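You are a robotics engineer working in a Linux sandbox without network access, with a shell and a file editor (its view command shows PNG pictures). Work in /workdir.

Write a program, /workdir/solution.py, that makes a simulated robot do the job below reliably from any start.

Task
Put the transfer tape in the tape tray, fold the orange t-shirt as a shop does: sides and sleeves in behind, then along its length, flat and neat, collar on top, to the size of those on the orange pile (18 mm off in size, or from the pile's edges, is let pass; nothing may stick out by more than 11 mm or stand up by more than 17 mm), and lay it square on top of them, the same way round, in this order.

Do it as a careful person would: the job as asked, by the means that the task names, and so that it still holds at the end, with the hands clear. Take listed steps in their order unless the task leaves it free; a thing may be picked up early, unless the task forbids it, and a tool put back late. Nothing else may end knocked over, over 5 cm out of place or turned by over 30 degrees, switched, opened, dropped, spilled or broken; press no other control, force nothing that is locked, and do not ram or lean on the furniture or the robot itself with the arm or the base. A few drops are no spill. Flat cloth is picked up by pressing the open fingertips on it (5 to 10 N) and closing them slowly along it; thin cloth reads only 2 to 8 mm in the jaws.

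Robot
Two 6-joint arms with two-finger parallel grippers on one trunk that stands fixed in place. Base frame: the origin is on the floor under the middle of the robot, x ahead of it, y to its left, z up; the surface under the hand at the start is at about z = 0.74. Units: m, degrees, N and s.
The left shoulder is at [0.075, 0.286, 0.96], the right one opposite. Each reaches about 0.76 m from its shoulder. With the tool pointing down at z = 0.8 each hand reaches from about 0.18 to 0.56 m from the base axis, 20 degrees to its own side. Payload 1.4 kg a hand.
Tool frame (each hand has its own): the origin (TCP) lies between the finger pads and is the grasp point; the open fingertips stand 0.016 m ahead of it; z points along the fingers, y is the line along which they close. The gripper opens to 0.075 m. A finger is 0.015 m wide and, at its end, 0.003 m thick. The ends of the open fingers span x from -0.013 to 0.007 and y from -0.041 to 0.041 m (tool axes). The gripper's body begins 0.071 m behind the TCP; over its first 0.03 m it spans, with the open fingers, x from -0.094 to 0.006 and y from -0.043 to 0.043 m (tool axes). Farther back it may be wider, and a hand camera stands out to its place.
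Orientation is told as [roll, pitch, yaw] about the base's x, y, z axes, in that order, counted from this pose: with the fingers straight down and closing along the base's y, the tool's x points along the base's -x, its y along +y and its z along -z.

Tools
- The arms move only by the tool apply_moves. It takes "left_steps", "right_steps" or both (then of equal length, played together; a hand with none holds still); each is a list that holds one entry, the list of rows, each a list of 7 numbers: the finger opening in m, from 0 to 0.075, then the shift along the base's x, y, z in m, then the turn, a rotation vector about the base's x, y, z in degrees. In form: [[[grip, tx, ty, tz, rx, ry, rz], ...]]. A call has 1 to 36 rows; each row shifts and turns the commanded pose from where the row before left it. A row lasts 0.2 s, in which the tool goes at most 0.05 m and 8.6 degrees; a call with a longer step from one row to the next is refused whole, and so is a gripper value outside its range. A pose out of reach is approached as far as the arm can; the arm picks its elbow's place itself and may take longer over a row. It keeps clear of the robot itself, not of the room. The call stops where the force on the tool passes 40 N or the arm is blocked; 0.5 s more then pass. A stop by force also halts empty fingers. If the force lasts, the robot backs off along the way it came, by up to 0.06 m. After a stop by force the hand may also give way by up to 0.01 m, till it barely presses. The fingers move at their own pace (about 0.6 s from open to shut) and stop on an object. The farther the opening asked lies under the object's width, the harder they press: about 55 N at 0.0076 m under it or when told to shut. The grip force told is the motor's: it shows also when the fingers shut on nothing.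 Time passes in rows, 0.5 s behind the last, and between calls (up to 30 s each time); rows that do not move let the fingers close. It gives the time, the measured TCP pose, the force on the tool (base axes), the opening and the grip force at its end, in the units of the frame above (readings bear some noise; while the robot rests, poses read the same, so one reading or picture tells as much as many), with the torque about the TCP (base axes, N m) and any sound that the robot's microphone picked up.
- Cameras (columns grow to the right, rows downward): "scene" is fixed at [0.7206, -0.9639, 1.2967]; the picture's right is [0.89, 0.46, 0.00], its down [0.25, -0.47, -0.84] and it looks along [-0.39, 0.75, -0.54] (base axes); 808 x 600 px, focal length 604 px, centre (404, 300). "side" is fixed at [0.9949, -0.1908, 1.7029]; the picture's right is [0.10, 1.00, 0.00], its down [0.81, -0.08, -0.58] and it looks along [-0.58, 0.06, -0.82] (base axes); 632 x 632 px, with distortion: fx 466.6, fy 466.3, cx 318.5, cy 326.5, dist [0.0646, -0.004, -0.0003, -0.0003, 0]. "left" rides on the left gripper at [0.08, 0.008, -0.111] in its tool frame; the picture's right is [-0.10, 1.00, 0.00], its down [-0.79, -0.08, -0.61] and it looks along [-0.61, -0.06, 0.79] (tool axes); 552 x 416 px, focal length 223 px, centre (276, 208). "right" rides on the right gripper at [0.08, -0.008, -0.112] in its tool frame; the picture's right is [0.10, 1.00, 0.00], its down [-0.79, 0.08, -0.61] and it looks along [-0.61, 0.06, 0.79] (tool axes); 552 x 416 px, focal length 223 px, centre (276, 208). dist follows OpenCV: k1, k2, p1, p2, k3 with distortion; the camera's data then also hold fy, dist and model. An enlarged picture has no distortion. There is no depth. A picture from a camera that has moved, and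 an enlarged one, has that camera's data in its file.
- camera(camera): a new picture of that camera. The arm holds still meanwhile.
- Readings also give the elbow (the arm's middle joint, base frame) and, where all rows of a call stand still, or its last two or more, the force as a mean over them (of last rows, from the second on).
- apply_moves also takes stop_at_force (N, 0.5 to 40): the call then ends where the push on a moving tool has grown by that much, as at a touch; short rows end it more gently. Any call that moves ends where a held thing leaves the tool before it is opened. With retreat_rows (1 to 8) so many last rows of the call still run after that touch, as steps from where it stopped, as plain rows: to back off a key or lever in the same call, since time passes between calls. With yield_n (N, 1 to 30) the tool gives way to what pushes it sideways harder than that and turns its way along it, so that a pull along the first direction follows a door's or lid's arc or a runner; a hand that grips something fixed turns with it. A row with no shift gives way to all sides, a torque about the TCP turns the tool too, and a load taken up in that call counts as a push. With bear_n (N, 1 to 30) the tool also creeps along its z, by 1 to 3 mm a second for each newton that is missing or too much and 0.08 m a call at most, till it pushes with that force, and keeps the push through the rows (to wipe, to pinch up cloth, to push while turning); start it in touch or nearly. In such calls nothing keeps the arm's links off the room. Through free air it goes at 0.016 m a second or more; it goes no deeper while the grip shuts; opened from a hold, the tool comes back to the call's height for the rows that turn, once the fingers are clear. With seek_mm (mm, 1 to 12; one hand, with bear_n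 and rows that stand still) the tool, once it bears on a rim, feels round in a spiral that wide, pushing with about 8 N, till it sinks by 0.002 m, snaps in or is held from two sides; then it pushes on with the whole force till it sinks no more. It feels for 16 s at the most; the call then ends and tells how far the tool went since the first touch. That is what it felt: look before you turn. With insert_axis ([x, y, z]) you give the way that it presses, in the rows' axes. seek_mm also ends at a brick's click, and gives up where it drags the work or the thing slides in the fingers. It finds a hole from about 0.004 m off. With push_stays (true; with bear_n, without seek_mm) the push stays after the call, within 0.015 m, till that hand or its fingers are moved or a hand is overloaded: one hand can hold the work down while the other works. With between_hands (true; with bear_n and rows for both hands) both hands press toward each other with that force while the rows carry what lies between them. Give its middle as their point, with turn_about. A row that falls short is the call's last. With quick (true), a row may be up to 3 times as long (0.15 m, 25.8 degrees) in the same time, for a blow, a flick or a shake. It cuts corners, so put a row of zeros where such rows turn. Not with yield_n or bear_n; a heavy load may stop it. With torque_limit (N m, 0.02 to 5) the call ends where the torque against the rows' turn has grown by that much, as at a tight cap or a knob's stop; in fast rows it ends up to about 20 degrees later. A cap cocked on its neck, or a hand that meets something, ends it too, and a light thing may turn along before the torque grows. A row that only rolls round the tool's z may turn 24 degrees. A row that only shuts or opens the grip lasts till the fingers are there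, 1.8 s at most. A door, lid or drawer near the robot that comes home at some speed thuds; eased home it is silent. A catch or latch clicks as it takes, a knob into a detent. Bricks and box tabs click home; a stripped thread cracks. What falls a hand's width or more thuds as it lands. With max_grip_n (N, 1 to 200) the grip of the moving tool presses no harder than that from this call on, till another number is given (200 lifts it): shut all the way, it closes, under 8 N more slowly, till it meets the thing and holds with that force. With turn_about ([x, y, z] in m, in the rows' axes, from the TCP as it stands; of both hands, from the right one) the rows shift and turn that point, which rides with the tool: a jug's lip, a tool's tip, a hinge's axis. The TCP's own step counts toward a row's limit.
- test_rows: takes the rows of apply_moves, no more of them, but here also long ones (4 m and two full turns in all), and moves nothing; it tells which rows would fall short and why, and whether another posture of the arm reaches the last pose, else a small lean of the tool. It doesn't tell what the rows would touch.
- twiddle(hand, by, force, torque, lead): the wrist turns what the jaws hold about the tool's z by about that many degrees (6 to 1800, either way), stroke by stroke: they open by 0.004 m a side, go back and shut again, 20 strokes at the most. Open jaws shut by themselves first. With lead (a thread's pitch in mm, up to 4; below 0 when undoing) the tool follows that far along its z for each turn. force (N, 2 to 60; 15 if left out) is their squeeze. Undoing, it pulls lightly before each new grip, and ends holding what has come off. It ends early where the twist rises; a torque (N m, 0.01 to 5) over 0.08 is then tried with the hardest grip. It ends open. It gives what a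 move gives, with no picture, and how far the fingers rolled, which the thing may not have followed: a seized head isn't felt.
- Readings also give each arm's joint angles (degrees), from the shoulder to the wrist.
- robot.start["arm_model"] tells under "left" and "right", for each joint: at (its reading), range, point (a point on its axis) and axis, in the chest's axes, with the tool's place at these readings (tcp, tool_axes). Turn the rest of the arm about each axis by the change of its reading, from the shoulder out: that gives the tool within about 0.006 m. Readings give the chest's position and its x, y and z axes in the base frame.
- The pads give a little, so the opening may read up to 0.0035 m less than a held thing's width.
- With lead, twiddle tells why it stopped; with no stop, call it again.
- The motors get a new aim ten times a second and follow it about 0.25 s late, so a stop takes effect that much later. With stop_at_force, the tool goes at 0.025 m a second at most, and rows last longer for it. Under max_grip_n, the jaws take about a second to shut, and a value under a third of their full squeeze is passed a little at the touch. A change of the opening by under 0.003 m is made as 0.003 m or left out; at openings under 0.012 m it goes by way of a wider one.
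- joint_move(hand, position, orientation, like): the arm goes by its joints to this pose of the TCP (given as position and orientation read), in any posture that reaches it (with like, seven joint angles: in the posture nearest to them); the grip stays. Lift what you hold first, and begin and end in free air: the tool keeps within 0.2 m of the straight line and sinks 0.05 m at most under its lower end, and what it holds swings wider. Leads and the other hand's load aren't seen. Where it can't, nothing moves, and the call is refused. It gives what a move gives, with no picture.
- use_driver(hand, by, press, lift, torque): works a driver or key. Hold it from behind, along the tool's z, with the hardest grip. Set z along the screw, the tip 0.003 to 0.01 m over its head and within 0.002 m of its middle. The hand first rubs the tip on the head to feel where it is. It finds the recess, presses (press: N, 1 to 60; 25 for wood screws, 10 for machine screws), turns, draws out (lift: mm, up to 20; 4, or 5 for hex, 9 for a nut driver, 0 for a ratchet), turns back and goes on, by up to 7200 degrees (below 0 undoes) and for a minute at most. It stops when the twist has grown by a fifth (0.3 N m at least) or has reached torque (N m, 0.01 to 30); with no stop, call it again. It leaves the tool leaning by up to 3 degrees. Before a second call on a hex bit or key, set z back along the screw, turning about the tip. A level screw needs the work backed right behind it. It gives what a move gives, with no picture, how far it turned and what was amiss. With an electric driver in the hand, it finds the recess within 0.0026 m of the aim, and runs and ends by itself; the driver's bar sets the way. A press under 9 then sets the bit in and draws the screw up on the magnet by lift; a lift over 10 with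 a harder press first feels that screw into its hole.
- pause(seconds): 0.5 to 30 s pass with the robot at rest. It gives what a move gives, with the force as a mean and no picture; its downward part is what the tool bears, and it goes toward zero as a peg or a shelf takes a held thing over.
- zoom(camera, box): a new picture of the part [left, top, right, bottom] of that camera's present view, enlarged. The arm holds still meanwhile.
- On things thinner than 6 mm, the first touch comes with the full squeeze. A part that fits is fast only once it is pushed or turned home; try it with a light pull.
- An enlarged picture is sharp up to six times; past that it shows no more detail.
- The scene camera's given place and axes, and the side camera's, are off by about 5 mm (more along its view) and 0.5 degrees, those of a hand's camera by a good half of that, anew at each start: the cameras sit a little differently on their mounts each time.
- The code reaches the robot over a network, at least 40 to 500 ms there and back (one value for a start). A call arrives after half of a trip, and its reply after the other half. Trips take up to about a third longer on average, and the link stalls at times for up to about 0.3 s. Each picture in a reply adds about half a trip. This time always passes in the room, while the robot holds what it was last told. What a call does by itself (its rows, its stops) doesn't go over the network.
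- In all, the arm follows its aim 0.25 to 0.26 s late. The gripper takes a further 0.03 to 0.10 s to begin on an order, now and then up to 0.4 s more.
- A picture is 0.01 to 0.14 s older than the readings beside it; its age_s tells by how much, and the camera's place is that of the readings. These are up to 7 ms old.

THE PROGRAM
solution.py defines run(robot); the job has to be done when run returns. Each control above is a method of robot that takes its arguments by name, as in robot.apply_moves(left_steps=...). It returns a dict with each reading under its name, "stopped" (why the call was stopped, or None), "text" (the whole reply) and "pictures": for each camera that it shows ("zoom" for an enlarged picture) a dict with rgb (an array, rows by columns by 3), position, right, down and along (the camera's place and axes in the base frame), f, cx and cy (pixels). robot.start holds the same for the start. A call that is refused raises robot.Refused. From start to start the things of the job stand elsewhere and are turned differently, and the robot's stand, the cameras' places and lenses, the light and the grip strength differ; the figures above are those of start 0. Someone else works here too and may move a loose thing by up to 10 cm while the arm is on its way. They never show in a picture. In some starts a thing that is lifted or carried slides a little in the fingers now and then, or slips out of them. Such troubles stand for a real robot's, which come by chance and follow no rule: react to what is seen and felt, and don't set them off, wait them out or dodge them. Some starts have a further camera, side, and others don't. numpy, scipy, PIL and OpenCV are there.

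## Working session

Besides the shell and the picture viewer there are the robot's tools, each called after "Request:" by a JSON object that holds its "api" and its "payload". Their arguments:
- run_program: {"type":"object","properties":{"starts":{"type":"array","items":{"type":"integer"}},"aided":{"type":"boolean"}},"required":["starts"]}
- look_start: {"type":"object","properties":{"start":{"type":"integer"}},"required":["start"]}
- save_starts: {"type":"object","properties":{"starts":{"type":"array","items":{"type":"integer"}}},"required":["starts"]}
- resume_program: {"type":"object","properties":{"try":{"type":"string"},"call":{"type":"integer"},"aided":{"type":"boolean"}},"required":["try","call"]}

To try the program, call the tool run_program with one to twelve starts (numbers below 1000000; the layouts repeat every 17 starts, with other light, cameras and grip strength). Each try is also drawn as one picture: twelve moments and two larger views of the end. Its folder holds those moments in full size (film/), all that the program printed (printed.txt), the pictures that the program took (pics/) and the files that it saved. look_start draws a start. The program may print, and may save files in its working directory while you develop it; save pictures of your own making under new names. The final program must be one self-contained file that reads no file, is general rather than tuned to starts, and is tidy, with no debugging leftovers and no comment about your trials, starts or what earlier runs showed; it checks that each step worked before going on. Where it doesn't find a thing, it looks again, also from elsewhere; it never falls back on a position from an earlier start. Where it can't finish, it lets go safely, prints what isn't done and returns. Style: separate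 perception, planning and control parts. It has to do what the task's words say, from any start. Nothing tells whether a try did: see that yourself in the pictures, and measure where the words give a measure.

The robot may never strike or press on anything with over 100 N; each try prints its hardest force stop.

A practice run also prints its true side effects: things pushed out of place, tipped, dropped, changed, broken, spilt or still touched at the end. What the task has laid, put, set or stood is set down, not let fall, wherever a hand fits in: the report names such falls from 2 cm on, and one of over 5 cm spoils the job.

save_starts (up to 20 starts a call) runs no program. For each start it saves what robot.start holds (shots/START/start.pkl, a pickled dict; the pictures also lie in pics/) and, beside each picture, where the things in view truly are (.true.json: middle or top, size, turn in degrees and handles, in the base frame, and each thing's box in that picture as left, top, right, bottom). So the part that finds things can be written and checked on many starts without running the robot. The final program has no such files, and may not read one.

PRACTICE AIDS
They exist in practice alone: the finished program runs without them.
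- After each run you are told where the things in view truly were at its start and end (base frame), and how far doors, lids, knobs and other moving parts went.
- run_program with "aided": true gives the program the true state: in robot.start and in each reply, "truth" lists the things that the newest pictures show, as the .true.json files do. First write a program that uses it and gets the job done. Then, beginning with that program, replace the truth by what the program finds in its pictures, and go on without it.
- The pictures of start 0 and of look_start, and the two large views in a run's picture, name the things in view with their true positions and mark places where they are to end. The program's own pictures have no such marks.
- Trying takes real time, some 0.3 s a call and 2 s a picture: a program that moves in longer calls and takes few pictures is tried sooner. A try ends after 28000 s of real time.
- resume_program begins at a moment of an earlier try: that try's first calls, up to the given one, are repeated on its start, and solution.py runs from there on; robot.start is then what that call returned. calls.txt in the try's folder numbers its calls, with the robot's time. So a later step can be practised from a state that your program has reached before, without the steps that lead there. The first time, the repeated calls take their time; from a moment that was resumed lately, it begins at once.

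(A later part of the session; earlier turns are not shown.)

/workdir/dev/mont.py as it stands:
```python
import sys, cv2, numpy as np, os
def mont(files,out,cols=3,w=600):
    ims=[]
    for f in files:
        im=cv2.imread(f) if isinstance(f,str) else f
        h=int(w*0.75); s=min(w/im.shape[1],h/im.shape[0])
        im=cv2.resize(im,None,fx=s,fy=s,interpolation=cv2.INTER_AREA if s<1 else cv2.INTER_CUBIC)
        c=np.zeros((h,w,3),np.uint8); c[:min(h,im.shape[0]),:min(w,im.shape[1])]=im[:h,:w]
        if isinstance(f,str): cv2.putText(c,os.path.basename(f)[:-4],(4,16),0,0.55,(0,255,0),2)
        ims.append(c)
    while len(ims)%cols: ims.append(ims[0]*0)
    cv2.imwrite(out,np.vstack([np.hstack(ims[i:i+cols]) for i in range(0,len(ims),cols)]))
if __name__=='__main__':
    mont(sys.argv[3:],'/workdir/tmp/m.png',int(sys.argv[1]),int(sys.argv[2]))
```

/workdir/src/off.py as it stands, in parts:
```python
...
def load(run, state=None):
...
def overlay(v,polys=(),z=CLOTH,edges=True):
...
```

Request:
{"api": "run_program", "payload": {"starts": [300,301,302,303,304,305,306,307,308,309,310,311], "aided": true}}

```text
start 300: the program ran to its end; ended at 426 s after 270 calls; force stops 0; side effects: none; picture: runs/027_start300/film.png
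truly, at the start (base frame, m): transfer tape middle [0.533, -0.294, 0.75], turned 25.0 degrees; tape tray top [0.5, 0.5, 0.744], turned -90.0 degrees; orange t-shirt middle [0.422, 0.114, 0.742], its own corners (two of the hem, then the upper outer ends) [[0.7, -0.04, 0.742], [0.661, 0.323, 0.743], [0.267, 0.373, 0.743], [0.325, -0.172, 0.743]], the middle of its top edge [0.199, 0.09, 0.742], 100% lying open; folded orange t-shirt middle [0.288, -0.376, 0.771], turned -90.0 degrees; folded orange t-shirt middle [0.285, -0.384, 0.75], turned -92.0 degrees; tape tray middle [0.5, 0.5, 0.754], turned -90.0 degrees
truly, at the end (base frame, m): transfer tape middle [0.491, 0.496, 0.754], turned 129.0 degrees; tape tray top [0.5, 0.5, 0.744], turned -90.0 degrees; orange t-shirt middle [0.302, -0.412, 0.794], its own corners (two of the hem, then the upper outer ends) [[0.42, -0.387, 0.783], [0.364, -0.477, 0.792], [0.333, -0.432, 0.794], [0.315, -0.464, 0.802]], the middle of its top edge [0.415, -0.447, 0.793], 24% lying open; tape tray middle [0.5, 0.5, 0.754], turned -90.0 degrees; folded orange t-shirt middle [0.288, -0.376, 0.771], turned -90.0 degrees; folded orange t-shirt middle [0.285, -0.384, 0.75], turned -92.0 degrees

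start 301: the program ran to its end; ended at 339 s after 180 calls; force stops 0; side effects: camp tee is still touched; picture: runs/027_start301/film.png
truly, at the start (base frame, m): transfer tape middle [0.655, -0.387, 0.75], turned 60.0 degrees; tape tray top [0.55, 0.35, 0.744], turned -90.0 degrees; orange t-shirt middle [0.466, -0.048, 0.742], its own corners (two of the hem, then the upper outer ends) [[0.723, -0.234, 0.742], [0.728, 0.13, 0.743], [0.344, 0.228, 0.743], [0.335, -0.32, 0.743]], the middle of its top edge [0.242, -0.044, 0.742], 100% lying open; folded orange t-shirt middle [0.41, -0.479, 0.771], turned -91.0 degrees; folded orange t-shirt middle [0.408, -0.489, 0.75], turned -93.0 degrees; tape tray middle [0.55, 0.35, 0.754], turned -90.0 degrees
truly, at the end (base frame, m): transfer tape middle [0.545, 0.349, 0.754], turned 156.0 degrees; tape tray top [0.55, 0.35, 0.744], turned -90.0 degrees; orange t-shirt middle [0.315, -0.202, 0.851], its own corners (two of the hem, then the upper outer ends) [[0.4, -0.019, 0.753], [0.455, -0.091, 0.758], [0.341, -0.259, 0.897], [0.295, -0.266, 0.929]], the middle of its top edge [0.242, -0.276, 1.011], 35% lying open; folded orange t-shirt middle [0.41, -0.479, 0.771], turned -91.0 degrees; folded orange t-shirt middle [0.408, -0.489, 0.75], turned -93.0 degrees
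truly, parts that move: blue mailer tuck flap turns from 90 (shut) to 0 (open) degrees: -0 at the start, -0 to -0 on the way, -0 at the end

start 302: the program ran to its end; ended at 337 s after 234 calls; force stops 0; side effects: camp tee is still touched; picture: runs/027_start302/film.png
truly, at the start (base frame, m): transfer tape middle [0.59, -0.311, 0.75], turned -2.0 degrees; tape tray top [0.55, 0.35, 0.744], turned -90.0 degrees; orange t-shirt middle [0.43, -0.042, 0.742], its own corners (two of the hem, then the upper outer ends) [[0.7, -0.209, 0.742], [0.679, 0.155, 0.743], [0.288, 0.225, 0.743], [0.319, -0.323, 0.743]], the middle of its top edge [0.206, -0.054, 0.742], 100% lying open; folded orange t-shirt middle [0.406, -0.517, 0.771], turned -87.0 degrees; folded orange t-shirt middle [0.405, -0.524, 0.75], turned -90.0 degrees; tape tray middle [0.55, 0.35, 0.754], turned -90.0 degrees
truly, at the end (base frame, m): transfer tape middle [0.546, 0.345, 0.754], turned 82.0 degrees; tape tray top [0.55, 0.35, 0.744], turned -90.0 degrees; orange t-shirt middle [0.431, -0.569, 0.784], its own corners (two of the hem, then the upper outer ends) [[0.54, -0.577, 0.76], [0.518, -0.64, 0.757], [0.446, -0.637, 0.775], [0.454, -0.532, 0.79]], the middle of its top edge [0.543, -0.607, 0.766], 28% lying open; folded orange t-shirt middle [0.402, -0.518, 0.771], turned -89.0 degrees; folded orange t-shirt middle [0.405, -0.524, 0.75], turned -90.0 degrees; tape tray middle [0.55, 0.35, 0.754], turned -90.0 degrees

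start 303: the program ran to its end; ended at 252 s after 176 calls; force stops 0; side effects: camp tee is still touched; picture: runs/027_start303/film.png
truly, at the start (base frame, m): transfer tape middle [0.665, -0.256, 0.75], turned 87.0 degrees; tape tray top [0.5, 0.5, 0.744], turned -90.0 degrees; orange t-shirt middle [0.412, 0.091, 0.742], its own corners (two of the hem, then the upper outer ends) [[0.681, -0.076, 0.742], [0.661, 0.288, 0.743], [0.27, 0.358, 0.743], [0.301, -0.19, 0.743]], the middle of its top edge [0.188, 0.079, 0.742], 100% lying open; folded orange t-shirt middle [0.313, -0.324, 0.771], turned -67.0 degrees; folded orange t-shirt middle [0.315, -0.329, 0.75], turned -70.0 degrees; tape tray middle [0.5, 0.5, 0.754], turned -90.0 degrees
truly, at the end (base frame, m): transfer tape middle [0.493, 0.495, 0.754], turned -176.0 degrees; tape tray top [0.5, 0.5, 0.744], turned -90.0 degrees; orange t-shirt middle [0.292, -0.067, 0.85], its own corners (two of the hem, then the upper outer ends) [[0.377, 0.108, 0.754], [0.424, 0.061, 0.758], [0.351, -0.127, 0.903], [0.283, -0.138, 0.927]], the middle of its top edge [0.229, -0.147, 1.018], 35% lying open; folded orange t-shirt middle [0.313, -0.324, 0.771], turned -67.0 degrees; folded orange t-shirt middle [0.315, -0.329, 0.75], turned -70.0 degrees
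truly, parts that move: blue mailer tuck flap turns from 90 (shut) to 0 (open) degrees: -0 at the start, -0 to -0 on the way, -0 at the end

start 304: the program ran to its end; ended at 253 s after 182 calls; force stops 0; side effects: camp tee is still touched; picture: runs/027_start304/film.png
truly, at the start (base frame, m): transfer tape middle [0.636, -0.384, 0.75], turned 175.0 degrees; tape tray top [0.55, 0.35, 0.744], turned -90.0 degrees; orange t-shirt middle [0.456, -0.03, 0.742], its own corners (two of the hem, then the upper outer ends) [[0.703, -0.228, 0.742], [0.727, 0.136, 0.743], [0.347, 0.253, 0.742], [0.312, -0.295, 0.743]], the middle of its top edge [0.232, -0.015, 0.742], 100% lying open; folded orange t-shirt middle [0.402, -0.482, 0.771], turned -102.0 degrees; folded orange t-shirt middle [0.399, -0.494, 0.75], turned -104.0 degrees; tape tray middle [0.55, 0.35, 0.754], turned -90.0 degrees
truly, at the end (base frame, m): transfer tape middle [0.54, 0.348, 0.754], turned -93.0 degrees; tape tray top [0.55, 0.35, 0.744], turned -90.0 degrees; orange t-shirt middle [0.307, -0.209, 0.854], its own corners (two of the hem, then the upper outer ends) [[0.393, -0.043, 0.757], [0.453, -0.095, 0.76], [0.298, -0.206, 0.921], [0.297, -0.271, 0.955]], the middle of its top edge [0.242, -0.28, 1.015], 33% lying open; folded orange t-shirt middle [0.402, -0.482, 0.771], turned -102.0 degrees; folded orange t-shirt middle [0.399, -0.494, 0.75], turned -104.0 degrees
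truly, parts that move: blue mailer tuck flap turns from 90 (shut) to 0 (open) degrees: -0 at the start, -0 to -0 on the way, -0 at the end

start 305: the program ran to its end; ended at 189 s after 140 calls; force stops 0; side effects: none; picture: runs/027_start305/film.png
truly, at the start (base frame, m): transfer tape middle [0.552, -0.37, 0.75], turned -41.0 degrees; tape tray top [0.5, 0.35, 0.744], turned -90.0 degrees; orange t-shirt middle [0.429, -0.032, 0.742], its own corners (two of the hem, then the upper outer ends) [[0.687, -0.217, 0.742], [0.69, 0.148, 0.743], [0.305, 0.244, 0.743], [0.3, -0.305, 0.743]], the middle of its top edge [0.205, -0.03, 0.742], 100% lying open; folded orange t-shirt middle [0.287, -0.458, 0.771], turned -101.0 degrees; folded orange t-shirt middle [0.283, -0.471, 0.75], turned -104.0 degrees; tape tray middle [0.5, 0.35, 0.754], turned -90.0 degrees
truly, at the end (base frame, m): transfer tape middle [0.493, 0.351, 0.754], turned 51.0 degrees; tape tray top [0.5, 0.35, 0.744], turned -90.0 degrees; orange t-shirt middle [0.333, -0.052, 0.744], its own corners (two of the hem, then the upper outer ends) [[0.263, 0.205, 0.755], [0.48, 0.206, 0.742], [0.57, -0.177, 0.742], [0.351, -0.18, 0.748]], the middle of its top edge [0.306, -0.272, 0.742], 80% lying open; tape tray middle [0.5, 0.35, 0.754], turned -90.0 degrees; folded orange t-shirt middle [0.287, -0.458, 0.771], turned -101.0 degrees; folded orange t-shirt middle [0.283, -0.471, 0.75], turned -104.0 degrees

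start 306: the program ran to its end; ended at 327 s after 209 calls; force stops 0; side effects: camp tee is still touched; picture: runs/027_start306/film.png
truly, at the start (base frame, m): transfer tape middle [0.602, -0.542, 0.75], turned -166.0 degrees; tape tray top [0.5, 0.3, 0.744], turned -90.0 degrees; orange t-shirt middle [0.42, -0.09, 0.742], its own corners (two of the hem, then the upper outer ends) [[0.691, -0.255, 0.742], [0.667, 0.109, 0.743], [0.276, 0.176, 0.743], [0.311, -0.372, 0.743]], the middle of its top edge [0.196, -0.104, 0.742], 100% lying open; folded orange t-shirt middle [0.277, -0.566, 0.771], turned -91.0 degrees; folded orange t-shirt middle [0.275, -0.576, 0.75], turned -94.0 degrees; tape tray middle [0.5, 0.3, 0.754], turned -90.0 degrees
truly, at the end (base frame, m): transfer tape middle [0.499, 0.297, 0.754], turned -69.0 degrees; orange t-shirt middle [0.311, -0.222, 0.854], its own corners (two of the hem, then the upper outer ends) [[0.418, -0.068, 0.752], [0.484, -0.143, 0.759], [0.337, -0.256, 0.894], [0.292, -0.294, 0.954]], the middle of its top edge [0.246, -0.288, 1.022], 32% lying open; folded orange t-shirt middle [0.277, -0.566, 0.771], turned -91.0 degrees; folded orange t-shirt middle [0.275, -0.576, 0.75], turned -94.0 degrees

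start 307: the program ran to its end; ended at 301 s after 178 calls; force stops 0; side effects: camp tee is still touched; picture: runs/027_start307/film.png
truly, at the start (base frame, m): transfer tape middle [0.598, -0.54, 0.75], turned -159.0 degrees; tape tray top [0.5, 0.35, 0.744], turned -90.0 degrees; orange t-shirt middle [0.428, -0.033, 0.742], its own corners (two of the hem, then the upper outer ends) [[0.699, -0.198, 0.742], [0.675, 0.166, 0.743], [0.283, 0.233, 0.743], [0.32, -0.315, 0.742]], the middle of its top edge [0.204, -0.047, 0.742], 100% lying open; folded orange t-shirt middle [0.317, -0.503, 0.771], turned -100.0 degrees; folded orange t-shirt middle [0.314, -0.517, 0.75], turned -103.0 degrees; tape tray middle [0.5, 0.35, 0.754], turned -90.0 degrees
truly, at the end (base frame, m): transfer tape middle [0.494, 0.349, 0.754], turned -51.0 degrees; tape tray top [0.5, 0.35, 0.744], turned -90.0 degrees; orange t-shirt middle [0.31, -0.196, 0.857], its own corners (two of the hem, then the upper outer ends) [[0.393, -0.027, 0.755], [0.462, -0.079, 0.756], [0.327, -0.233, 0.904], [0.289, -0.263, 0.953]], the middle of its top edge [0.251, -0.272, 1.024], 34% lying open; folded orange t-shirt middle [0.317, -0.503, 0.771], turned -100.0 degrees; folded orange t-shirt middle [0.314, -0.517, 0.75], turned -103.0 degrees
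truly, parts that move: blue mailer tuck flap turns from 90 (shut) to 0 (open) degrees: -0 at the start, -0 to -0 on the way, -0 at the end

start 308: the program ran to its end; ended at 329 s after 200 calls; force stops 0; side effects: camp tee is still touched; picture: runs/027_start308/film.png
truly, at the start (base frame, m): transfer tape middle [0.535, -0.489, 0.75], turned 7.0 degrees; tape tray top [0.5, 0.3, 0.744], turned -90.0 degrees; orange t-shirt middle [0.409, -0.115, 0.742], its own corners (two of the hem, then the upper outer ends) [[0.66, -0.309, 0.742], [0.677, 0.056, 0.743], [0.295, 0.165, 0.743], [0.27, -0.383, 0.743]], the middle of its top edge [0.185, -0.104, 0.742], 100% lying open; folded orange t-shirt middle [0.33, -0.535, 0.771], turned -100.0 degrees; folded orange t-shirt middle [0.327, -0.55, 0.75], turned -102.0 degrees; tape tray middle [0.5, 0.3, 0.754], turned -90.0 degrees
truly, at the end (base frame, m): transfer tape middle [0.498, 0.297, 0.754], turned 107.0 degrees; tape tray top [0.5, 0.3, 0.744], turned -90.0 degrees; orange t-shirt middle [0.313, -0.221, 0.851], its own corners (two of the hem, then the upper outer ends) [[0.397, -0.047, 0.758], [0.464, -0.101, 0.754], [0.334, -0.268, 0.889], [0.299, -0.294, 0.946]], the middle of its top edge [0.249, -0.295, 1.02], 34% lying open; folded orange t-shirt middle [0.33, -0.535, 0.771], turned -100.0 degrees; folded orange t-shirt middle [0.327, -0.55, 0.75], turned -102.0 degrees

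start 309: the program ran to its end; ended at 394 s after 267 calls; force stops 0; side effects: none; picture: runs/027_start309/film.png
truly, at the start (base frame, m): transfer tape middle [0.529, -0.421, 0.75], turned -23.0 degrees; tape tray top [0.5, 0.45, 0.744], turned -90.0 degrees; orange t-shirt middle [0.429, 0.049, 0.742], its own corners (two of the hem, then the upper outer ends) [[0.678, -0.147, 0.742], [0.698, 0.217, 0.743], [0.318, 0.331, 0.743], [0.287, -0.217, 0.743]], the middle of its top edge [0.205, 0.062, 0.742], 100% lying open; folded orange t-shirt middle [0.318, -0.399, 0.771], turned -82.0 degrees; folded orange t-shirt middle [0.32, -0.402, 0.75], turned -85.0 degrees; tape tray middle [0.5, 0.45, 0.754], turned -90.0 degrees
truly, at the end (base frame, m): transfer tape middle [0.496, 0.45, 0.754], turned 91.0 degrees; orange t-shirt middle [0.385, -0.359, 0.777], its own corners (two of the hem, then the upper outer ends) [[0.533, -0.19, 0.744], [0.477, -0.349, 0.745], [0.399, -0.48, 0.784], [0.325, -0.459, 0.788]], the middle of its top edge [0.305, -0.523, 0.762], 36% lying open; tape tray middle [0.5, 0.45, 0.754], turned -90.0 degrees; folded orange t-shirt middle [0.318, -0.4, 0.771], turned -82.0 degrees; folded orange t-shirt middle [0.32, -0.402, 0.75], turned -85.0 degrees

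start 310: the program ran to its end; ended at 228 s after 161 calls; force stops 0; side effects: none; picture: runs/027_start310/film.png
truly, at the start (base frame, m): transfer tape middle [0.505, -0.285, 0.75], turned -176.0 degrees; tape tray top [0.55, 0.35, 0.744], turned -90.0 degrees; orange t-shirt middle [0.415, -0.042, 0.742], its own corners (two of the hem, then the upper outer ends) [[0.678, -0.219, 0.742], [0.671, 0.145, 0.743], [0.283, 0.229, 0.743], [0.294, -0.319, 0.743]], the middle of its top edge [0.191, -0.047, 0.742], 100% lying open; folded orange t-shirt middle [0.359, -0.536, 0.771], turned -88.0 degrees; folded orange t-shirt middle [0.357, -0.544, 0.75], turned -91.0 degrees; tape tray middle [0.55, 0.35, 0.754], turned -90.0 degrees
truly, at the end (base frame, m): transfer tape middle [0.541, 0.352, 0.754], turned -97.0 degrees; tape tray top [0.55, 0.35, 0.744], turned -90.0 degrees; orange t-shirt middle [0.323, -0.029, 0.748], its own corners (two of the hem, then the upper outer ends) [[0.271, 0.222, 0.751], [0.362, 0.215, 0.756], [0.338, -0.171, 0.771], [0.405, -0.143, 0.747]], the middle of its top edge [0.365, -0.242, 0.742], 45% lying open; tape tray middle [0.55, 0.35, 0.754], turned -90.0 degrees; folded orange t-shirt middle [0.359, -0.536, 0.771], turned -88.0 degrees; folded orange t-shirt middle [0.357, -0.544, 0.75], turned -91.0 degrees

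start 311: the program ran to its end; ended at 308 s after 219 calls; force stops 0; side effects: camp tee is still touched; picture: runs/027_start311/film.png
truly, at the start (base frame, m): transfer tape middle [0.646, -0.335, 0.75], turned 9.0 degrees; tape tray top [0.5, 0.45, 0.744], turned -90.0 degrees; orange t-shirt middle [0.438, 0.077, 0.742], its own corners (two of the hem, then the upper outer ends) [[0.689, -0.117, 0.742], [0.706, 0.247, 0.743], [0.324, 0.357, 0.743], [0.298, -0.191, 0.743]], the middle of its top edge [0.214, 0.088, 0.742], 100% lying open; folded orange t-shirt middle [0.313, -0.408, 0.771], turned -77.0 degrees; folded orange t-shirt middle [0.315, -0.409, 0.75], turned -80.0 degrees; tape tray middle [0.5, 0.45, 0.754], turned -90.0 degrees
truly, at the end (base frame, m): transfer tape middle [0.496, 0.449, 0.754], turned 100.0 degrees; tape tray top [0.5, 0.45, 0.744], turned -90.0 degrees; orange t-shirt middle [0.3, -0.136, 0.852], its own corners (two of the hem, then the upper outer ends) [[0.385, 0.028, 0.751], [0.455, -0.036, 0.757], [0.365, -0.228, 0.885], [0.23, -0.101, 0.87]], the middle of its top edge [0.234, -0.22, 1.015], 34% lying open; folded orange t-shirt middle [0.313, -0.408, 0.771], turned -77.0 degrees; folded orange t-shirt middle [0.315, -0.409, 0.75], turned -80.0 degrees
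truly, parts that move: blue mailer tuck flap turns from 90 (shut) to 0 (open) degrees: -0 at the start, -0 to -0 on the way, -0 at the end
```

```bash
cd /workdir; for r in runs/027_*; do echo "== $r"; grep -E "^(strip|packet|spun|   hem|[A-Za-z]*(Error|Trouble))|held up|NOTE|STOPPED" $r/log.txt | cut -c1-200; grep -B1 -A0 "raise Trouble" $r/log.txt | head -0; grep "in [a-z_]*$" $r/log.txt | tail -3 | awk '{print $4,$6}' | tr '\n' ' '; echo; done
```

```text
== runs/027_start300
   NOTE 39 ['right hand out of reach, approached as far as the arm can: row 3 (row 3: joint 4 at its end (1 is at the shoulder); short by 0.011 m and 3.0 degrees)']
   travel held up 0.20971873068615507
   NOTE 45 ['right hand out of reach, approached as far as the arm can: row 10 (row 10: joint 4 at its end (1 is at the shoulder); short by 0.009 m and 8.0 degrees)']
spun [0.3995 0.0156 0.742 ] 90.68621105056411
strip [ 0.2938 -0.2038  0.742 ] 91.18304113590708 width 0.1835 taper -0.3
strip [ 0.2911 -0.1435  0.742 ] 46.07773263482483 width 0.1849 taper 0.7
   hem Line(point=array([0.1791, 0.    ]), normal=array([ 0.9991, -0.0427])) Line(point=array([0.1266, 0.0775]), normal=array([-0.0405,  0.9992])) Line(point=array([ 0.1266, -0.0979]), normal=array([ 
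   NOTE 202 ['right hand out of reach, approached as far as the arm can: row 14 (row 14: joint 4 at its end (1 is at the shoulder); short by 0.012 m and 1.0 degrees)']
   NOTE 210 ['right hand out of reach, approached as far as the arm can: row 2 (row 2: joint 4 at its end (1 is at the shoulder); short by 0.019 m and 0.0 degrees)']
   NOTE 212 ['stopped in row 10 (right hand): the arm was blocked; the commanded pose is now the measured one']
   STOPPED 212 stopped in row 10 (right hand): the arm was blocked; the commanded pose is now the measured one
packet [ 0.3549 -0.1006  0.742 ] 45.64626404607051 (np.float64(0.25677753504291945), np.float64(0.20655775292882378), np.float64(0.774))
packet [ 0.4331 -0.0211  0.742 ] 47.80745345407607 (np.float64(0.25155757870689377), np.float64(0.20364951050939276), np.float64(0.77))

== runs/027_start301
spun [ 0.402  -0.0139  0.742 ] 89.35197707529703
strip [ 0.3261 -0.2472  0.742 ] 92.66484374690862 width 0.2154 taper -2.4
strip [ 0.3095 -0.1942  0.742 ] 52.017208459519566 width 0.2206 taper -2.9
1347, main 1218, fold_in_half 446, fit_side 
== runs/027_start302
spun [ 0.4063 -0.0248  0.742 ] 92.42142869015834
strip [ 0.3248 -0.251   0.742 ] 94.04648928567627 width 0.2137 taper -2.3
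strip [ 0.3089 -0.1933  0.742 ] 52.52275106271199 width 0.2137 taper -4.4
   NOTE 186 ['left hand out of reach, approached as far as the arm can: row 11 (row 11: the arm would meet the other arm; short by 0.013 m and 2.0 degrees)']
   hem Line(point=array([0.1871, 0.    ]), normal=array([0.9999, 0.0171])) Line(point=array([0.1346, 0.0909]), normal=array([-0.0151,  0.9999])) Line(point=array([ 0.1346, -0.1191]), normal=array([ 0.
packet [ 0.3748 -0.1277  0.742 ] 54.15941386355351 (np.float64(0.25708268329931316), np.float64(0.2495105612797911), np.float64(0.766))
packet [ 0.5042 -0.1552  0.742 ] 54.19501041934262 (np.float64(0.2550785183171803), np.float64(0.24953232731689837), np.float64(0.758))
1350, main 1257, lay_on_pile 1132, carry 
== runs/027_start303
spun [0.408  0.1255 0.742 ] 92.53294199033287
strip [ 0.318  -0.1018  0.742 ] 91.9365772049162 width 0.2092 taper -2.9
strip [ 0.2988 -0.0658  0.742 ] 50.43626100795146 width 0.2112 taper -3.1
1347, main 1218, fold_in_half 446, fit_side 
== runs/027_start304
spun [ 0.402  -0.0177  0.742 ] 91.91027112651872
strip [ 0.3097 -0.2444  0.742 ] 90.51846584617363 width 0.2111 taper -2.4
strip [ 0.3052 -0.1903  0.742 ] 51.1268724888364 width 0.2133 taper -2.5
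1347, main 1218, fold_in_half 446, fit_side 
== runs/027_start305
spun [ 0.4036 -0.0414  0.742 ] 91.158995491269
1345, main 1171, fold_second_side 446, fit_side 
== runs/027_start306
   NOTE 49 ['left hand out of reach, approached as far as the arm can: row 4 (row 4: joint 4 at its end (1 is at the shoulder); short by 0.031 m and 5.0 degrees)']
   travel held up 0.1581304655993348
   NOTE 64 ['stopped in row 1 (right hand): the held thing left the tool; the commanded pose is now the measured one']
   STOPPED 64 stopped in row 1 (right hand): the held thing left the tool; the commanded pose is now the measured one
   NOTE 65 ['stopped in row 1 (right hand): the held thing left the tool; the commanded pose is now the measured one']
   STOPPED 65 stopped in row 1 (right hand): the held thing left the tool; the commanded pose is now the measured one
   NOTE 97 ['left hand out of reach, approached as far as the arm can: row 6 (row 6: joint 4 at its end (1 is at the shoulder); short by 0.006 m and 1.0 degrees)']
spun [ 0.4027 -0.1017  0.742 ] 92.25534633899159
strip [ 0.3102 -0.3284  0.742 ] 91.51045904180918 width 0.2013 taper -2.5
   NOTE 187 ["left hand out of reach, approached as far as the arm can: row 10 (row 10: the arm can't take that pose from this posture; short by 0.003 m and 4.0 degrees)"]
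   travel held up 0.035441953021972214
strip [ 0.3036 -0.2037  0.742 ] 43.56371758973776 width 0.2096 taper 1.2
1347, main 1218, fold_in_half 446, fit_side 
== runs/027_start307
spun [ 0.4035 -0.0531  0.742 ] 92.9208747393476
strip [ 0.3222 -0.2788  0.742 ] 92.72145155624071 width 0.2178 taper -1.4
strip [ 0.3049 -0.1888  0.742 ] 51.99345460954527 width 0.2122 taper -5.4
1347, main 1218, fold_in_half 446, fit_side 
== runs/027_start308
   NOTE 51 ['left hand out of reach, approached as far as the arm can: row 2 (row 2: joint 4 at its end (1 is at the shoulder); short by 0.022 m and 4.0 degrees)']
   travel held up 0.24157087912254077
   NOTE 80 ['left hand out of reach, approached as far as the arm can: row 6 (row 6: joint 4 at its end (1 is at the shoulder); short by 0.01 m and 2.0 degrees)']
   NOTE 109 ['left hand out of reach, approached as far as the arm can: row 1 (row 1: joint 4 at its end (1 is at the shoulder); short by 0.031 m and 1.0 degrees)']
spun [ 0.4044 -0.0739  0.742 ] 91.3642167928671
strip [ 0.3012 -0.3038  0.742 ] 89.25955063460339 width 0.2089 taper 0.4
   NOTE 171 ["left hand out of reach, approached as far as the arm can: row 8 (row 8: the arm can't take that pose from this posture; short by 0.005 m and 8.0 degrees)"]
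   travel held up 0.04884842276526995
strip [ 0.3061 -0.2173  0.742 ] 48.069632465081355 width 0.2079 taper -2.1
1347, main 1218, fold_in_half 446, fit_side 
== runs/027_start309
spun [0.403  0.0262 0.742 ] 90.80003193632164
strip [ 0.2933 -0.202   0.742 ] 92.76682470376193 width 0.1978 taper -1.0
strip [ 0.2967 -0.1326  0.742 ] 49.37215639629551 width 0.2014 taper 0.0
   hem Line(point=array([0.1716, 0.    ]), normal=array([ 0.9999, -0.0105])) Line(point=array([0.1191, 0.0889]), normal=array([-0.0167,  0.9999])) Line(point=array([ 0.1191, -0.1016]), normal=array([ 
packet [ 0.3682 -0.0821  0.742 ] 152.82465083796956 (np.float64(0.2160330423615801), np.float64(0.22511552903846277), np.float64(0.77))
   NOTE 234 ['right hand out of reach, approached as far as the arm can: row 16 (row 16: joint 4 at its end (1 is at the shoulder); short by 0.009 m and 8.0 degrees)']
packet [ 0.4183 -0.0234  0.742 ] 66.06828269367293 (np.float64(0.21631150872536942), np.float64(0.22234332821308586), np.float64(0.7639999999999999))

== runs/027_start310
spun [ 0.4027 -0.0206  0.742 ] 90.20172991037433
   NOTE 139 ["right hand out of reach, approached as far as the arm can: row 2 (row 2: the arm can't take that pose from this posture; short by 0.023 m and 0.0 degrees)"]
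1203, turn_strip 1195, see_strip 446, fit_side 
== runs/027_start311
   NOTE 62 ['stopped in row 3 (right hand): the held thing left the tool; the commanded pose is now the measured one']
   STOPPED 62 stopped in row 3 (right hand): the held thing left the tool; the commanded pose is now the measured one
spun [0.4027 0.0062 0.742 ] 91.41866787907786
strip [ 0.311  -0.2212  0.742 ] 90.74851591171506 width 0.2103 taper 0.8
strip [ 0.3005 -0.1326  0.742 ] 50.55843145254565 width 0.2155 taper 3.7
1347, main 1218, fold_in_half 446, fit_side 
```

```bash
cd /workdir; cat > tmp/t6.py <<'EOF'
import sys; sys.path.insert(0,'/workdir/src')
from off import *
ims=[]
for s in (301,303,306,311):
    arms,views=load(f'027_start{s}')
    ims+=[overlay(v) for v in views[-2:]]
mont(ims,'/workdir/tmp/m1.png',4,480)
EOF
python3 tmp/t6.py; python3 dev/mont.py 4 450 runs/027_start300/z*.jpg runs/027_start302/z*.jpg runs/027_start309/z*.jpg; tail -32 runs/027_start300/log.txt | cut -c1-330
```

```text
   TRUTH  {'corners': [[177, -94, 7], [178, 78, 12], [-77, 80, 272], [-108, -80, 288]], 'own_corners': [[181, 23, 16], [160, -72, 17], [-12, -11, 218], [-45, -64, 220]], 'neck': [[-96, -22, 274]]} 1.039
   lay (np.float64(0.018786831713484275), array([16.,  8.,  1., 23., 13.,  1.]))
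   NOTE 202 ['right hand out of reach, approached as far as the arm can: row 14 (row 14: joint 4 at its end (1 is at the shoulder); short by 0.012 m and 1.0 degrees)']
   carried [-3.9 -8.8 21.9] [-9.7 -9.9 39.8] [0.0024, 0.0033]
   carried [ 0.3 -1.9  1. ] [-10.7  -3.6  -7.6] [0.0024, 0.0033]
   NOTE 210 ['right hand out of reach, approached as far as the arm can: row 2 (row 2: joint 4 at its end (1 is at the shoulder); short by 0.019 m and 0.0 degrees)']
== CHECKPOINT fold_in_half call 210 t=333 rt=1394
   NOTE 212 ['stopped in row 10 (right hand): the arm was blocked; the commanded pose is now the measured one']
   STOPPED 212 stopped in row 10 (right hand): the arm was blocked; the commanded pose is now the measured one
packet [ 0.3549 -0.1006  0.742 ] 45.64626404607051 (np.float64(0.25677753504291945), np.float64(0.20655775292882378), np.float64(0.774))
   TRUTH  {'corners': [[113, -82, 29], [94, 105, 9], [-120, 65, 30], [-80, -112, 14]], 'own_corners': [[106, 50, 17], [85, -47, 10], [41, -16, 13], [35, -50, 15]], 'neck': [[50, -26, 34]]} 0.785
   packet slide (np.float64(0.0), array([0., 0., 0.])) [ 0.4368 -0.0157  0.742 ] 45.44138325895733
   over [-0.1  0.2  9.4]
   bear [0.1 0.2 8. ]
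   slid [-7.5 -6.5  5.5]
== CHECKPOINT bring_to_pile call 228 t=361 rt=1476
packet [ 0.4331 -0.0211  0.742 ] 47.80745345407607 (np.float64(0.25155757870689377), np.float64(0.20364951050939276), np.float64(0.77))
   TRUTH  {'corners': [[105, -86, 34], [95, 102, 9], [-120, 68, 30], [-88, -108, 13]], 'own_corners': [[105, 48, 17], [81, -52, 10], [39, -19, 13], [31, -52, 15]], 'neck': [[48, -24, 33]]} 0.789
   plan (np.float64(0.025095571850358017), array([9., 5., 0.]))
   over [-0.2  1.2  9.1]
   bear [0.5 1.9 2.5]
   shut [ 1.6  3.  -3. ] [0.0]
   lift [-4.9  0.9  4.3] [0.0]
   plan (np.float64(0.03355966853484452), array([11.,  3.,  0.]))
   over [-0.   1.  10.5]
   bear [1.1 2.8 3.4]
   shut [3.7 5.8 1.3] [0.0016]
   lift [-1.7  3.8  7.3] [0.0016]
   carried [ 0.3 -0.4  1.3] [0.0016]
   carried [ 3.4 -2.9  3.1] [0.0016]
== CHECKPOINT lay_on_pile call 257 t=406 rt=1638
   TRUTH in true pile frame {'corners': [[137, 45, 43], [-88, 67, 61], [-99, -102, 39], [118, -138, 57]], 'own_corners': [[132, -11, 43], [76, -101, 52], [45, -56, 54], [27, -88, 62]], 'neck': [[127, -71, 53]]} 0.818
```

View /workdir/tmp/m1.png

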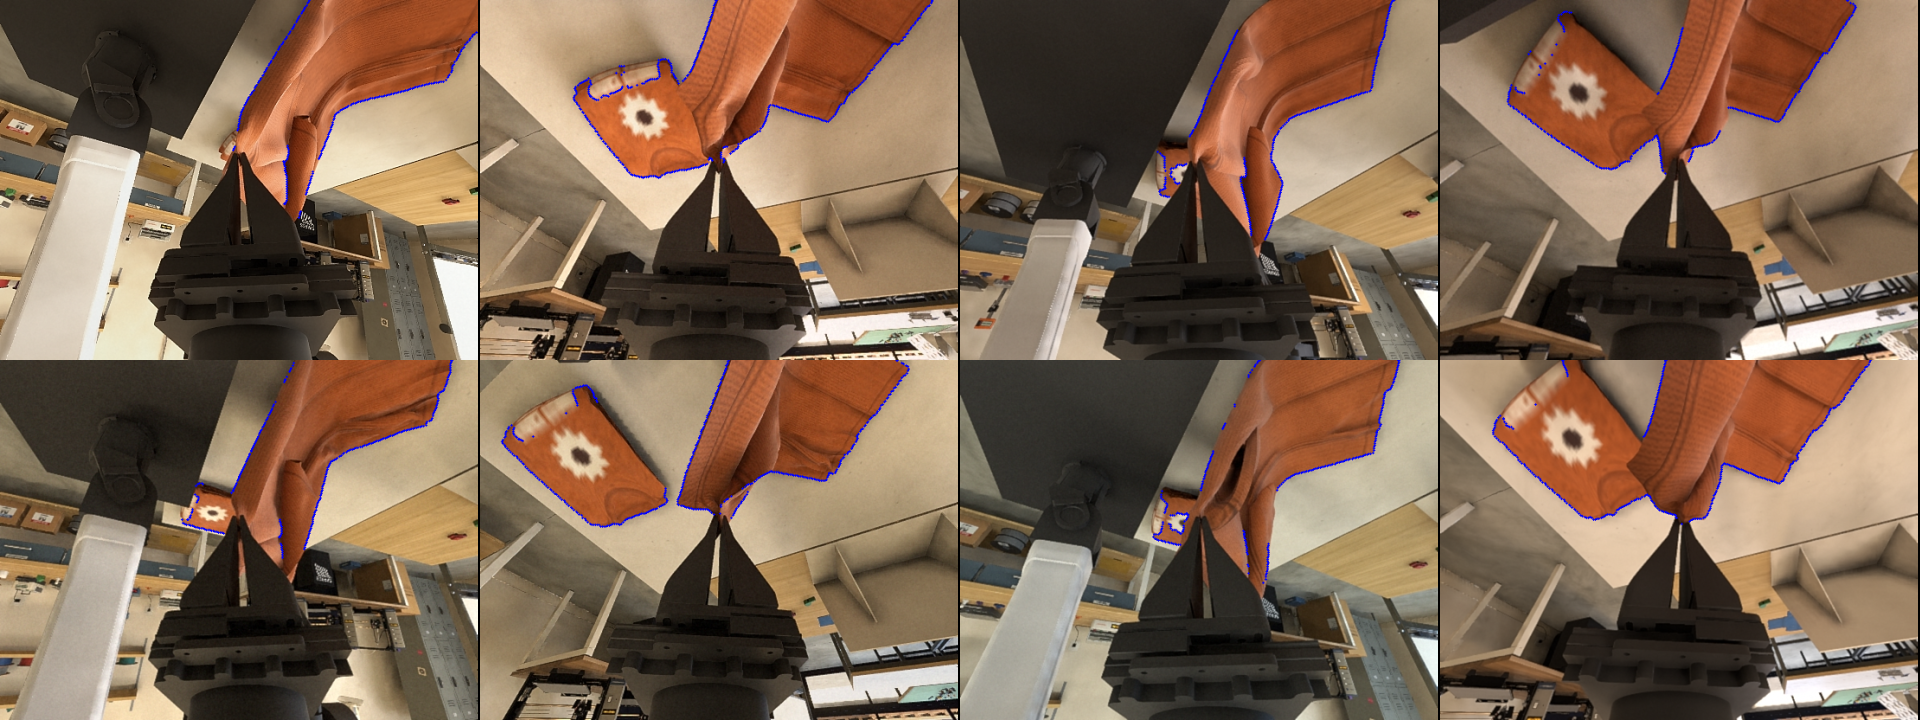

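View /workdir/tmp/m.png

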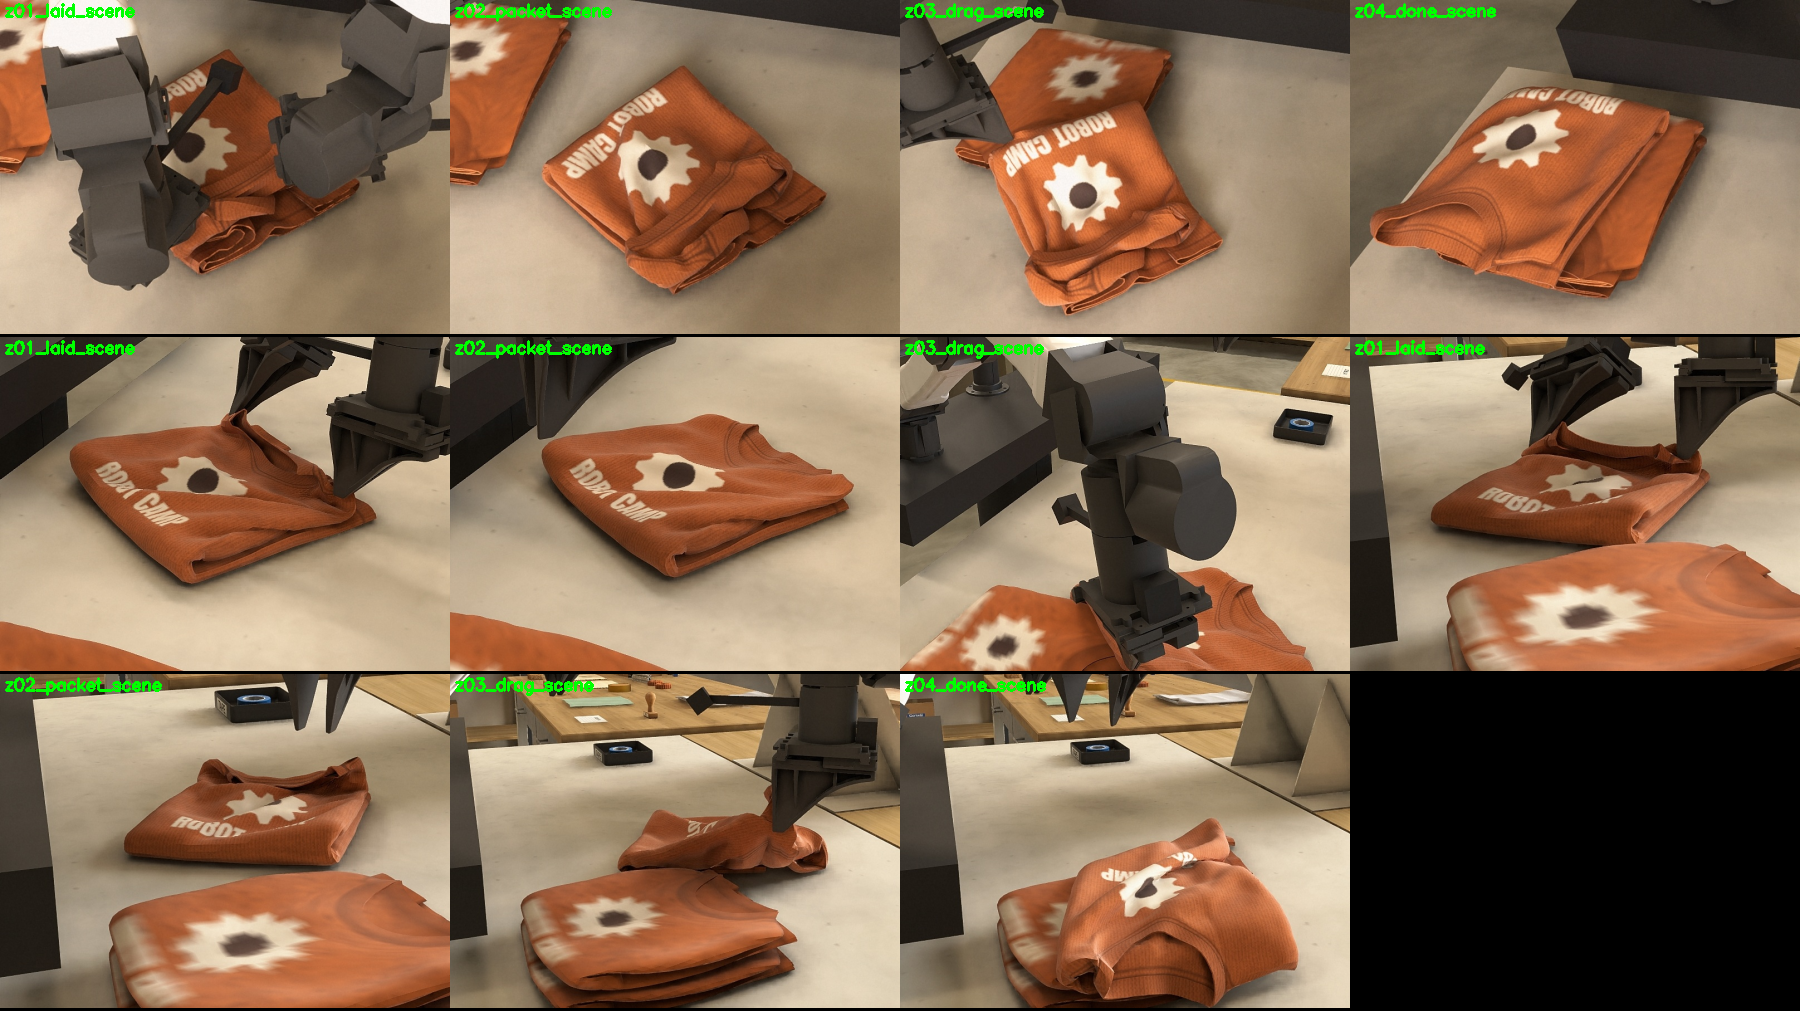

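```bash
cd /workdir; for r in runs/027_*; do echo "== $r"; grep -E -A1 "^(flipped|strip)" $r/log.txt | grep -v "^--" | sed -e 's/Line(point=array//g; s/normal=array//g; s/  */ /g' | cut -c1-250 | head -4; done; cat > tmp/t6.py <<'EOF'
import sys; sys.path.insert(0,'/workdir/src')
from off import *
ims=[]
for s in (305,310):
    arms,views=load(f'027_start{s}')
    ims+=[overlay(v) for v in views[-4:]]
mont(ims,'/workdir/tmp/m1.png',4,480)
EOF
python3 tmp/t6.py; python3 -c "
import pickle;s=pickle.load(open('/workdir/shots/0/start.pkl','rb'));print(s['arm_model']['left']['range'])"
```

```text
== runs/027_start300
flipped [ 0.2831 -0.2196 0.742 ] 86.82281857569342 near ([0.25 , 0.1124]), ([-0.048 , 0.9988])) hem [ 0.4832 -0.1844] sleeve [ 0.1066 -0.2758]
 TRUTH {'corners': [[104, -275, 2], [482, -180, 12], [475, 118, 12], [10, 88, 13]], 'own_corners': [[478, 63, 15], [482, -178, 2], [98, -267, 9], [107, -54, 7]], 'neck': [[1, -17, 2]]} 0.762
strip [ 0.2938 -0.2038 0.742 ] 91.18304113590708 width 0.1835 taper -0.3
 TRUTH {'corners': [[-4, -87, 3], [466, -64, 7], [470, 91, 12], [21, 85, 11]], 'own_corners': [[471, 35, 16], [452, -44, 21], [81, 17, 28], [104, -64, 5]], 'neck': [[1, -17, 2]]} 0.776
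== runs/027_start301
flipped [ 0.2999 -0.2535 0.742 ] 87.59110440241284 near ([0.25 , 0.1129]), ([-0.0488, 0.9988])) hem [ 0.4806 -0.1838] sleeve [ 0.1028 -0.2868]
 TRUTH {'corners': [[100, -273, 3], [482, -181, 10], [478, 118, 4], [22, 94, 26]], 'own_corners': [[481, 59, 9], [482, -174, 2], [100, -273, 3], [98, -50, 7]], 'neck': [[9, -7, 2]]} 0.773
strip [ 0.3261 -0.2472 0.742 ] 92.66484374690862 width 0.2154 taper -2.4
 TRUTH {'corners': [[2, -89, 3], [474, -87, 7], [477, 105, 2], [22, 101, 18]], 'own_corners': [[480, 48, 13], [455, -27, 22], [88, 26, 28], [95, -44, 6]], 'neck': [[5, 3, 2]]} 0.771
== runs/027_start302
flipped [ 0.3009 -0.2539 0.742 ] 90.20777391819797 near ([0.25 , 0.1075]), ([-0.017 , 0.9999])) hem [ 0.4804 -0.1827] sleeve [ 0.1017 -0.2857]
 TRUTH {'corners': [[101, -271, 2], [482, -179, 12], [477, 105, 2], [12, 83, 15]], 'own_corners': [[478, 38, 10], [482, -177, 2], [101, -271, 2], [94, -51, 7]], 'neck': [[5, -10, 2]]} 0.769
strip [ 0.3248 -0.251 0.742 ] 94.04648928567627 width 0.2137 taper -2.3
 TRUTH {'corners': [[12, -98, 10], [481, -92, 2], [475, 105, 2], [18, 92, 14]], 'own_corners': [[475, 37, 9], [471, -34, 17], [89, 5, 26], [93, -46, 5]], 'neck': [[5, -1, 2]]} 0.773
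== runs/027_start303
flipped [ 0.3026 -0.1057 0.742 ] 90.3937431246492 near ([0.25 , 0.1063]), ([-0.0221, 0.9998])) hem [ 0.4829 -0.1832] sleeve [ 0.1019 -0.2848]
 TRUTH {'corners': [[98, -274, 1], [481, -182, 2], [479, 102, 15], [9, 90, 10]], 'own_corners': [[482, 34, 9], [481, -182, 2], [98, -274, 1], [94, -56, 8]], 'neck': [[2, -4, 2]]} 0.761
strip [ 0.318 -0.1018 0.742 ] 91.9365772049162 width 0.2092 taper -2.9
 TRUTH {'corners': [[11, -105, 11], [477, -91, 6], [477, 98, 11], [12, 98, 9]], 'own_corners': [[480, 31, 11], [468, -25, 23], [98, 6, 14], [93, -50, 6]], 'neck': [[2, 3, 2]]} 0.772
== runs/027_start304
flipped [ 0.297 -0.251 0.742] 89.62431838479122 near ([0.25 , 0.1094]), ([-0.0186, 0.9998])) hem [ 0.4809 -0.1837] sleeve [ 0.1015 -0.2869]
 TRUTH {'corners': [[98, -274, 1], [481, -181, 12], [478, 105, 13], [14, 93, 13]], 'own_corners': [[480, 37, 12], [481, -177, 2], [98, -274, 1], [93, -51, 7]], 'neck': [[4, -10, 2]]} 0.765
strip [ 0.3097 -0.2444 0.742 ] 90.51846584617363 width 0.2111 taper -2.4
 TRUTH {'corners': [[8, -105, 6], [477, -90, 5], [476, 98, 2], [15, 97, 11]], 'own_corners': [[477, 31, 17], [466, -30, 19], [83, 26, 18], [91, -50, 5]], 'neck': [[1, -6, 2]]} 0.777
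== runs/027_start305
== runs/027_start306
flipped [ 0.2973 -0.3324 0.742 ] 89.40122564864896 near ([0.25 , 0.1092]), ([0.0053, 1. ])) hem [ 0.4801 -0.1835] sleeve [ 0.1029 -0.2887]
 TRUTH {'corners': [[100, -275, 1], [482, -182, 13], [478, 102, 4], [13, 81, 14]], 'own_corners': [[478, 35, 9], [482, -181, 2], [100, -275, 1], [94, -53, 7]], 'neck': [[5, -12, 2]]} 0.769
strip [ 0.3102 -0.3284 0.742 ] 91.51045904180918 width 0.2013 taper -2.5
 TRUTH {'corners': [[4, -93, 6], [479, -67, 12], [479, 90, 2], [20, 87, 18]], 'own_corners': [[476, 24, 9], [466, -43, 17], [104, 52, 27], [95, -54, 6]], 'neck': [[4, -12, 2]]} 0.771
== runs/027_start307
flipped [ 0.3104 -0.2813 0.742 ] 91.26217804096555 near ([0.25 , 0.1104]), ([-0.0033, 1. ])) hem [ 0.4819 -0.1837] sleeve [ 0.0997 -0.2891]
 TRUTH {'corners': [[98, -274, 1], [482, -180, 2], [480, 104, 13], [12, 99, 7]], 'own_corners': [[480, 37, 12], [482, -180, 2], [98, -274, 1], [93, -44, 7]], 'neck': [[2, -5, 2]]} 0.763
strip [ 0.3222 -0.2788 0.742 ] 92.72145155624071 width 0.2178 taper -1.4
 TRUTH {'corners': [[14, -107, 8], [483, -87, 11], [477, 104, 11], [17, 100, 7]], 'own_corners': [[479, 37, 13], [475, -33, 20], [102, 42, 16], [95, -44, 6]], 'neck': [[5, -4, 2]]} 0.764
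== runs/027_start308
flipped [ 0.2935 -0.307 0.742 ] 89.03660062138596 near ([0.25 , 0.1086]), ([0.0022, 1. ])) hem [ 0.4799 -0.1841] sleeve [ 0.1039 -0.2894]
 TRUTH {'corners': [[103, -275, 1], [482, -183, 2], [478, 109, 8], [18, 97, 15]], 'own_corners': [[479, 46, 18], [482, -183, 2], [103, -275, 1], [99, -52, 6]], 'neck': [[4, -10, 2]]} 0.762
strip [ 0.3012 -0.3038 0.742 ] 89.25955063460339 width 0.2089 taper 0.4
 TRUTH {'corners': [[4, -94, 4], [481, -101, 3], [478, 104, 7], [19, 96, 14]], 'own_corners': [[478, 42, 18], [476, -33, 17], [108, 44, 16], [98, -54, 5]], 'neck': [[3, -11, 2]]} 0.768
== runs/027_start309
flipped [ 0.2984 -0.2062 0.742 ] 89.85630636926265 near ([0.25 , 0.1086]), ([-0.0327, 0.9995])) hem [ 0.4819 -0.1838] sleeve [ 0.1002 -0.2876]
 TRUTH {'corners': [[98, -273, 2], [482, -182, 2], [480, 105, 13], [9, 87, 11]], 'own_corners': [[481, 37, 12], [482, -182, 2], [98, -273, 2], [98, -55, 8]], 'neck': [[0, -6, 2]]} 0.765
strip [ 0.2933 -0.202 0.742 ] 92.76682470376193 width 0.1978 taper -1.0
 TRUTH {'corners': [[2, -90, 7], [478, -97, 6], [478, 92, 12], [11, 86, 9]], 'own_corners': [[478, 24, 13], [471, -26, 26], [80, 13, 14], [103, -55, 12]], 'neck': [[2, -9, 2]]} 0.767
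== runs/027_start310
flipped [ 0.3003 -0.2592 0.742 ] 89.80495109613906 near ([0.25 , 0.1075]), ([-0.0227, 0.9997])) hem [ 0.4808 -0.1834] sleeve [ 0.0996 -0.2879]
 TRUTH {'corners': [[96, -276, 2], [483, -183, 2], [478, 108, 9], [12, 87, 9]], 'own_corners': [[484, 47, 11], [483, -183, 2], [96, -276, 2], [99, -54, 9]], 'neck': [[3, -6, 2]]} 0.761
== runs/027_start311
flipped [ 0.2996 -0.2241 0.742 ] 89.49240730178317 near ([0.25 , 0.106]), ([-0.0151, 0.9999])) hem [ 0.4813 -0.1836] sleeve [ 0.105 -0.2842]
 TRUTH {'corners': [[100, -270, 1], [481, -179, 12], [476, 104, 12], [13, 92, 17]], 'own_corners': [[478, 37, 9], [481, -177, 2], [100, -270, 1], [91, -52, 7]], 'neck': [[3, -8, 2]]} 0.762
strip [ 0.311 -0.2212 0.742 ] 90.74851591171506 width 0.2103 taper 0.8
 TRUTH {'corners': [[5, -91, 4], [476, -88, 12], [477, 104, 12], [12, 92, 16]], 'own_corners': [[478, 36, 12], [465, -39, 17], [119, 33, 17], [92, -52, 5]], 'neck': [[1, -9, 2]]} 0.785
[[-148.0, 173.0], [-88.0, 118.0], [0.0, 0.0], [2.0, 175.0], [-88.0, 88.0], [2.0, 178.0], [-118.0, 118.0]]
```

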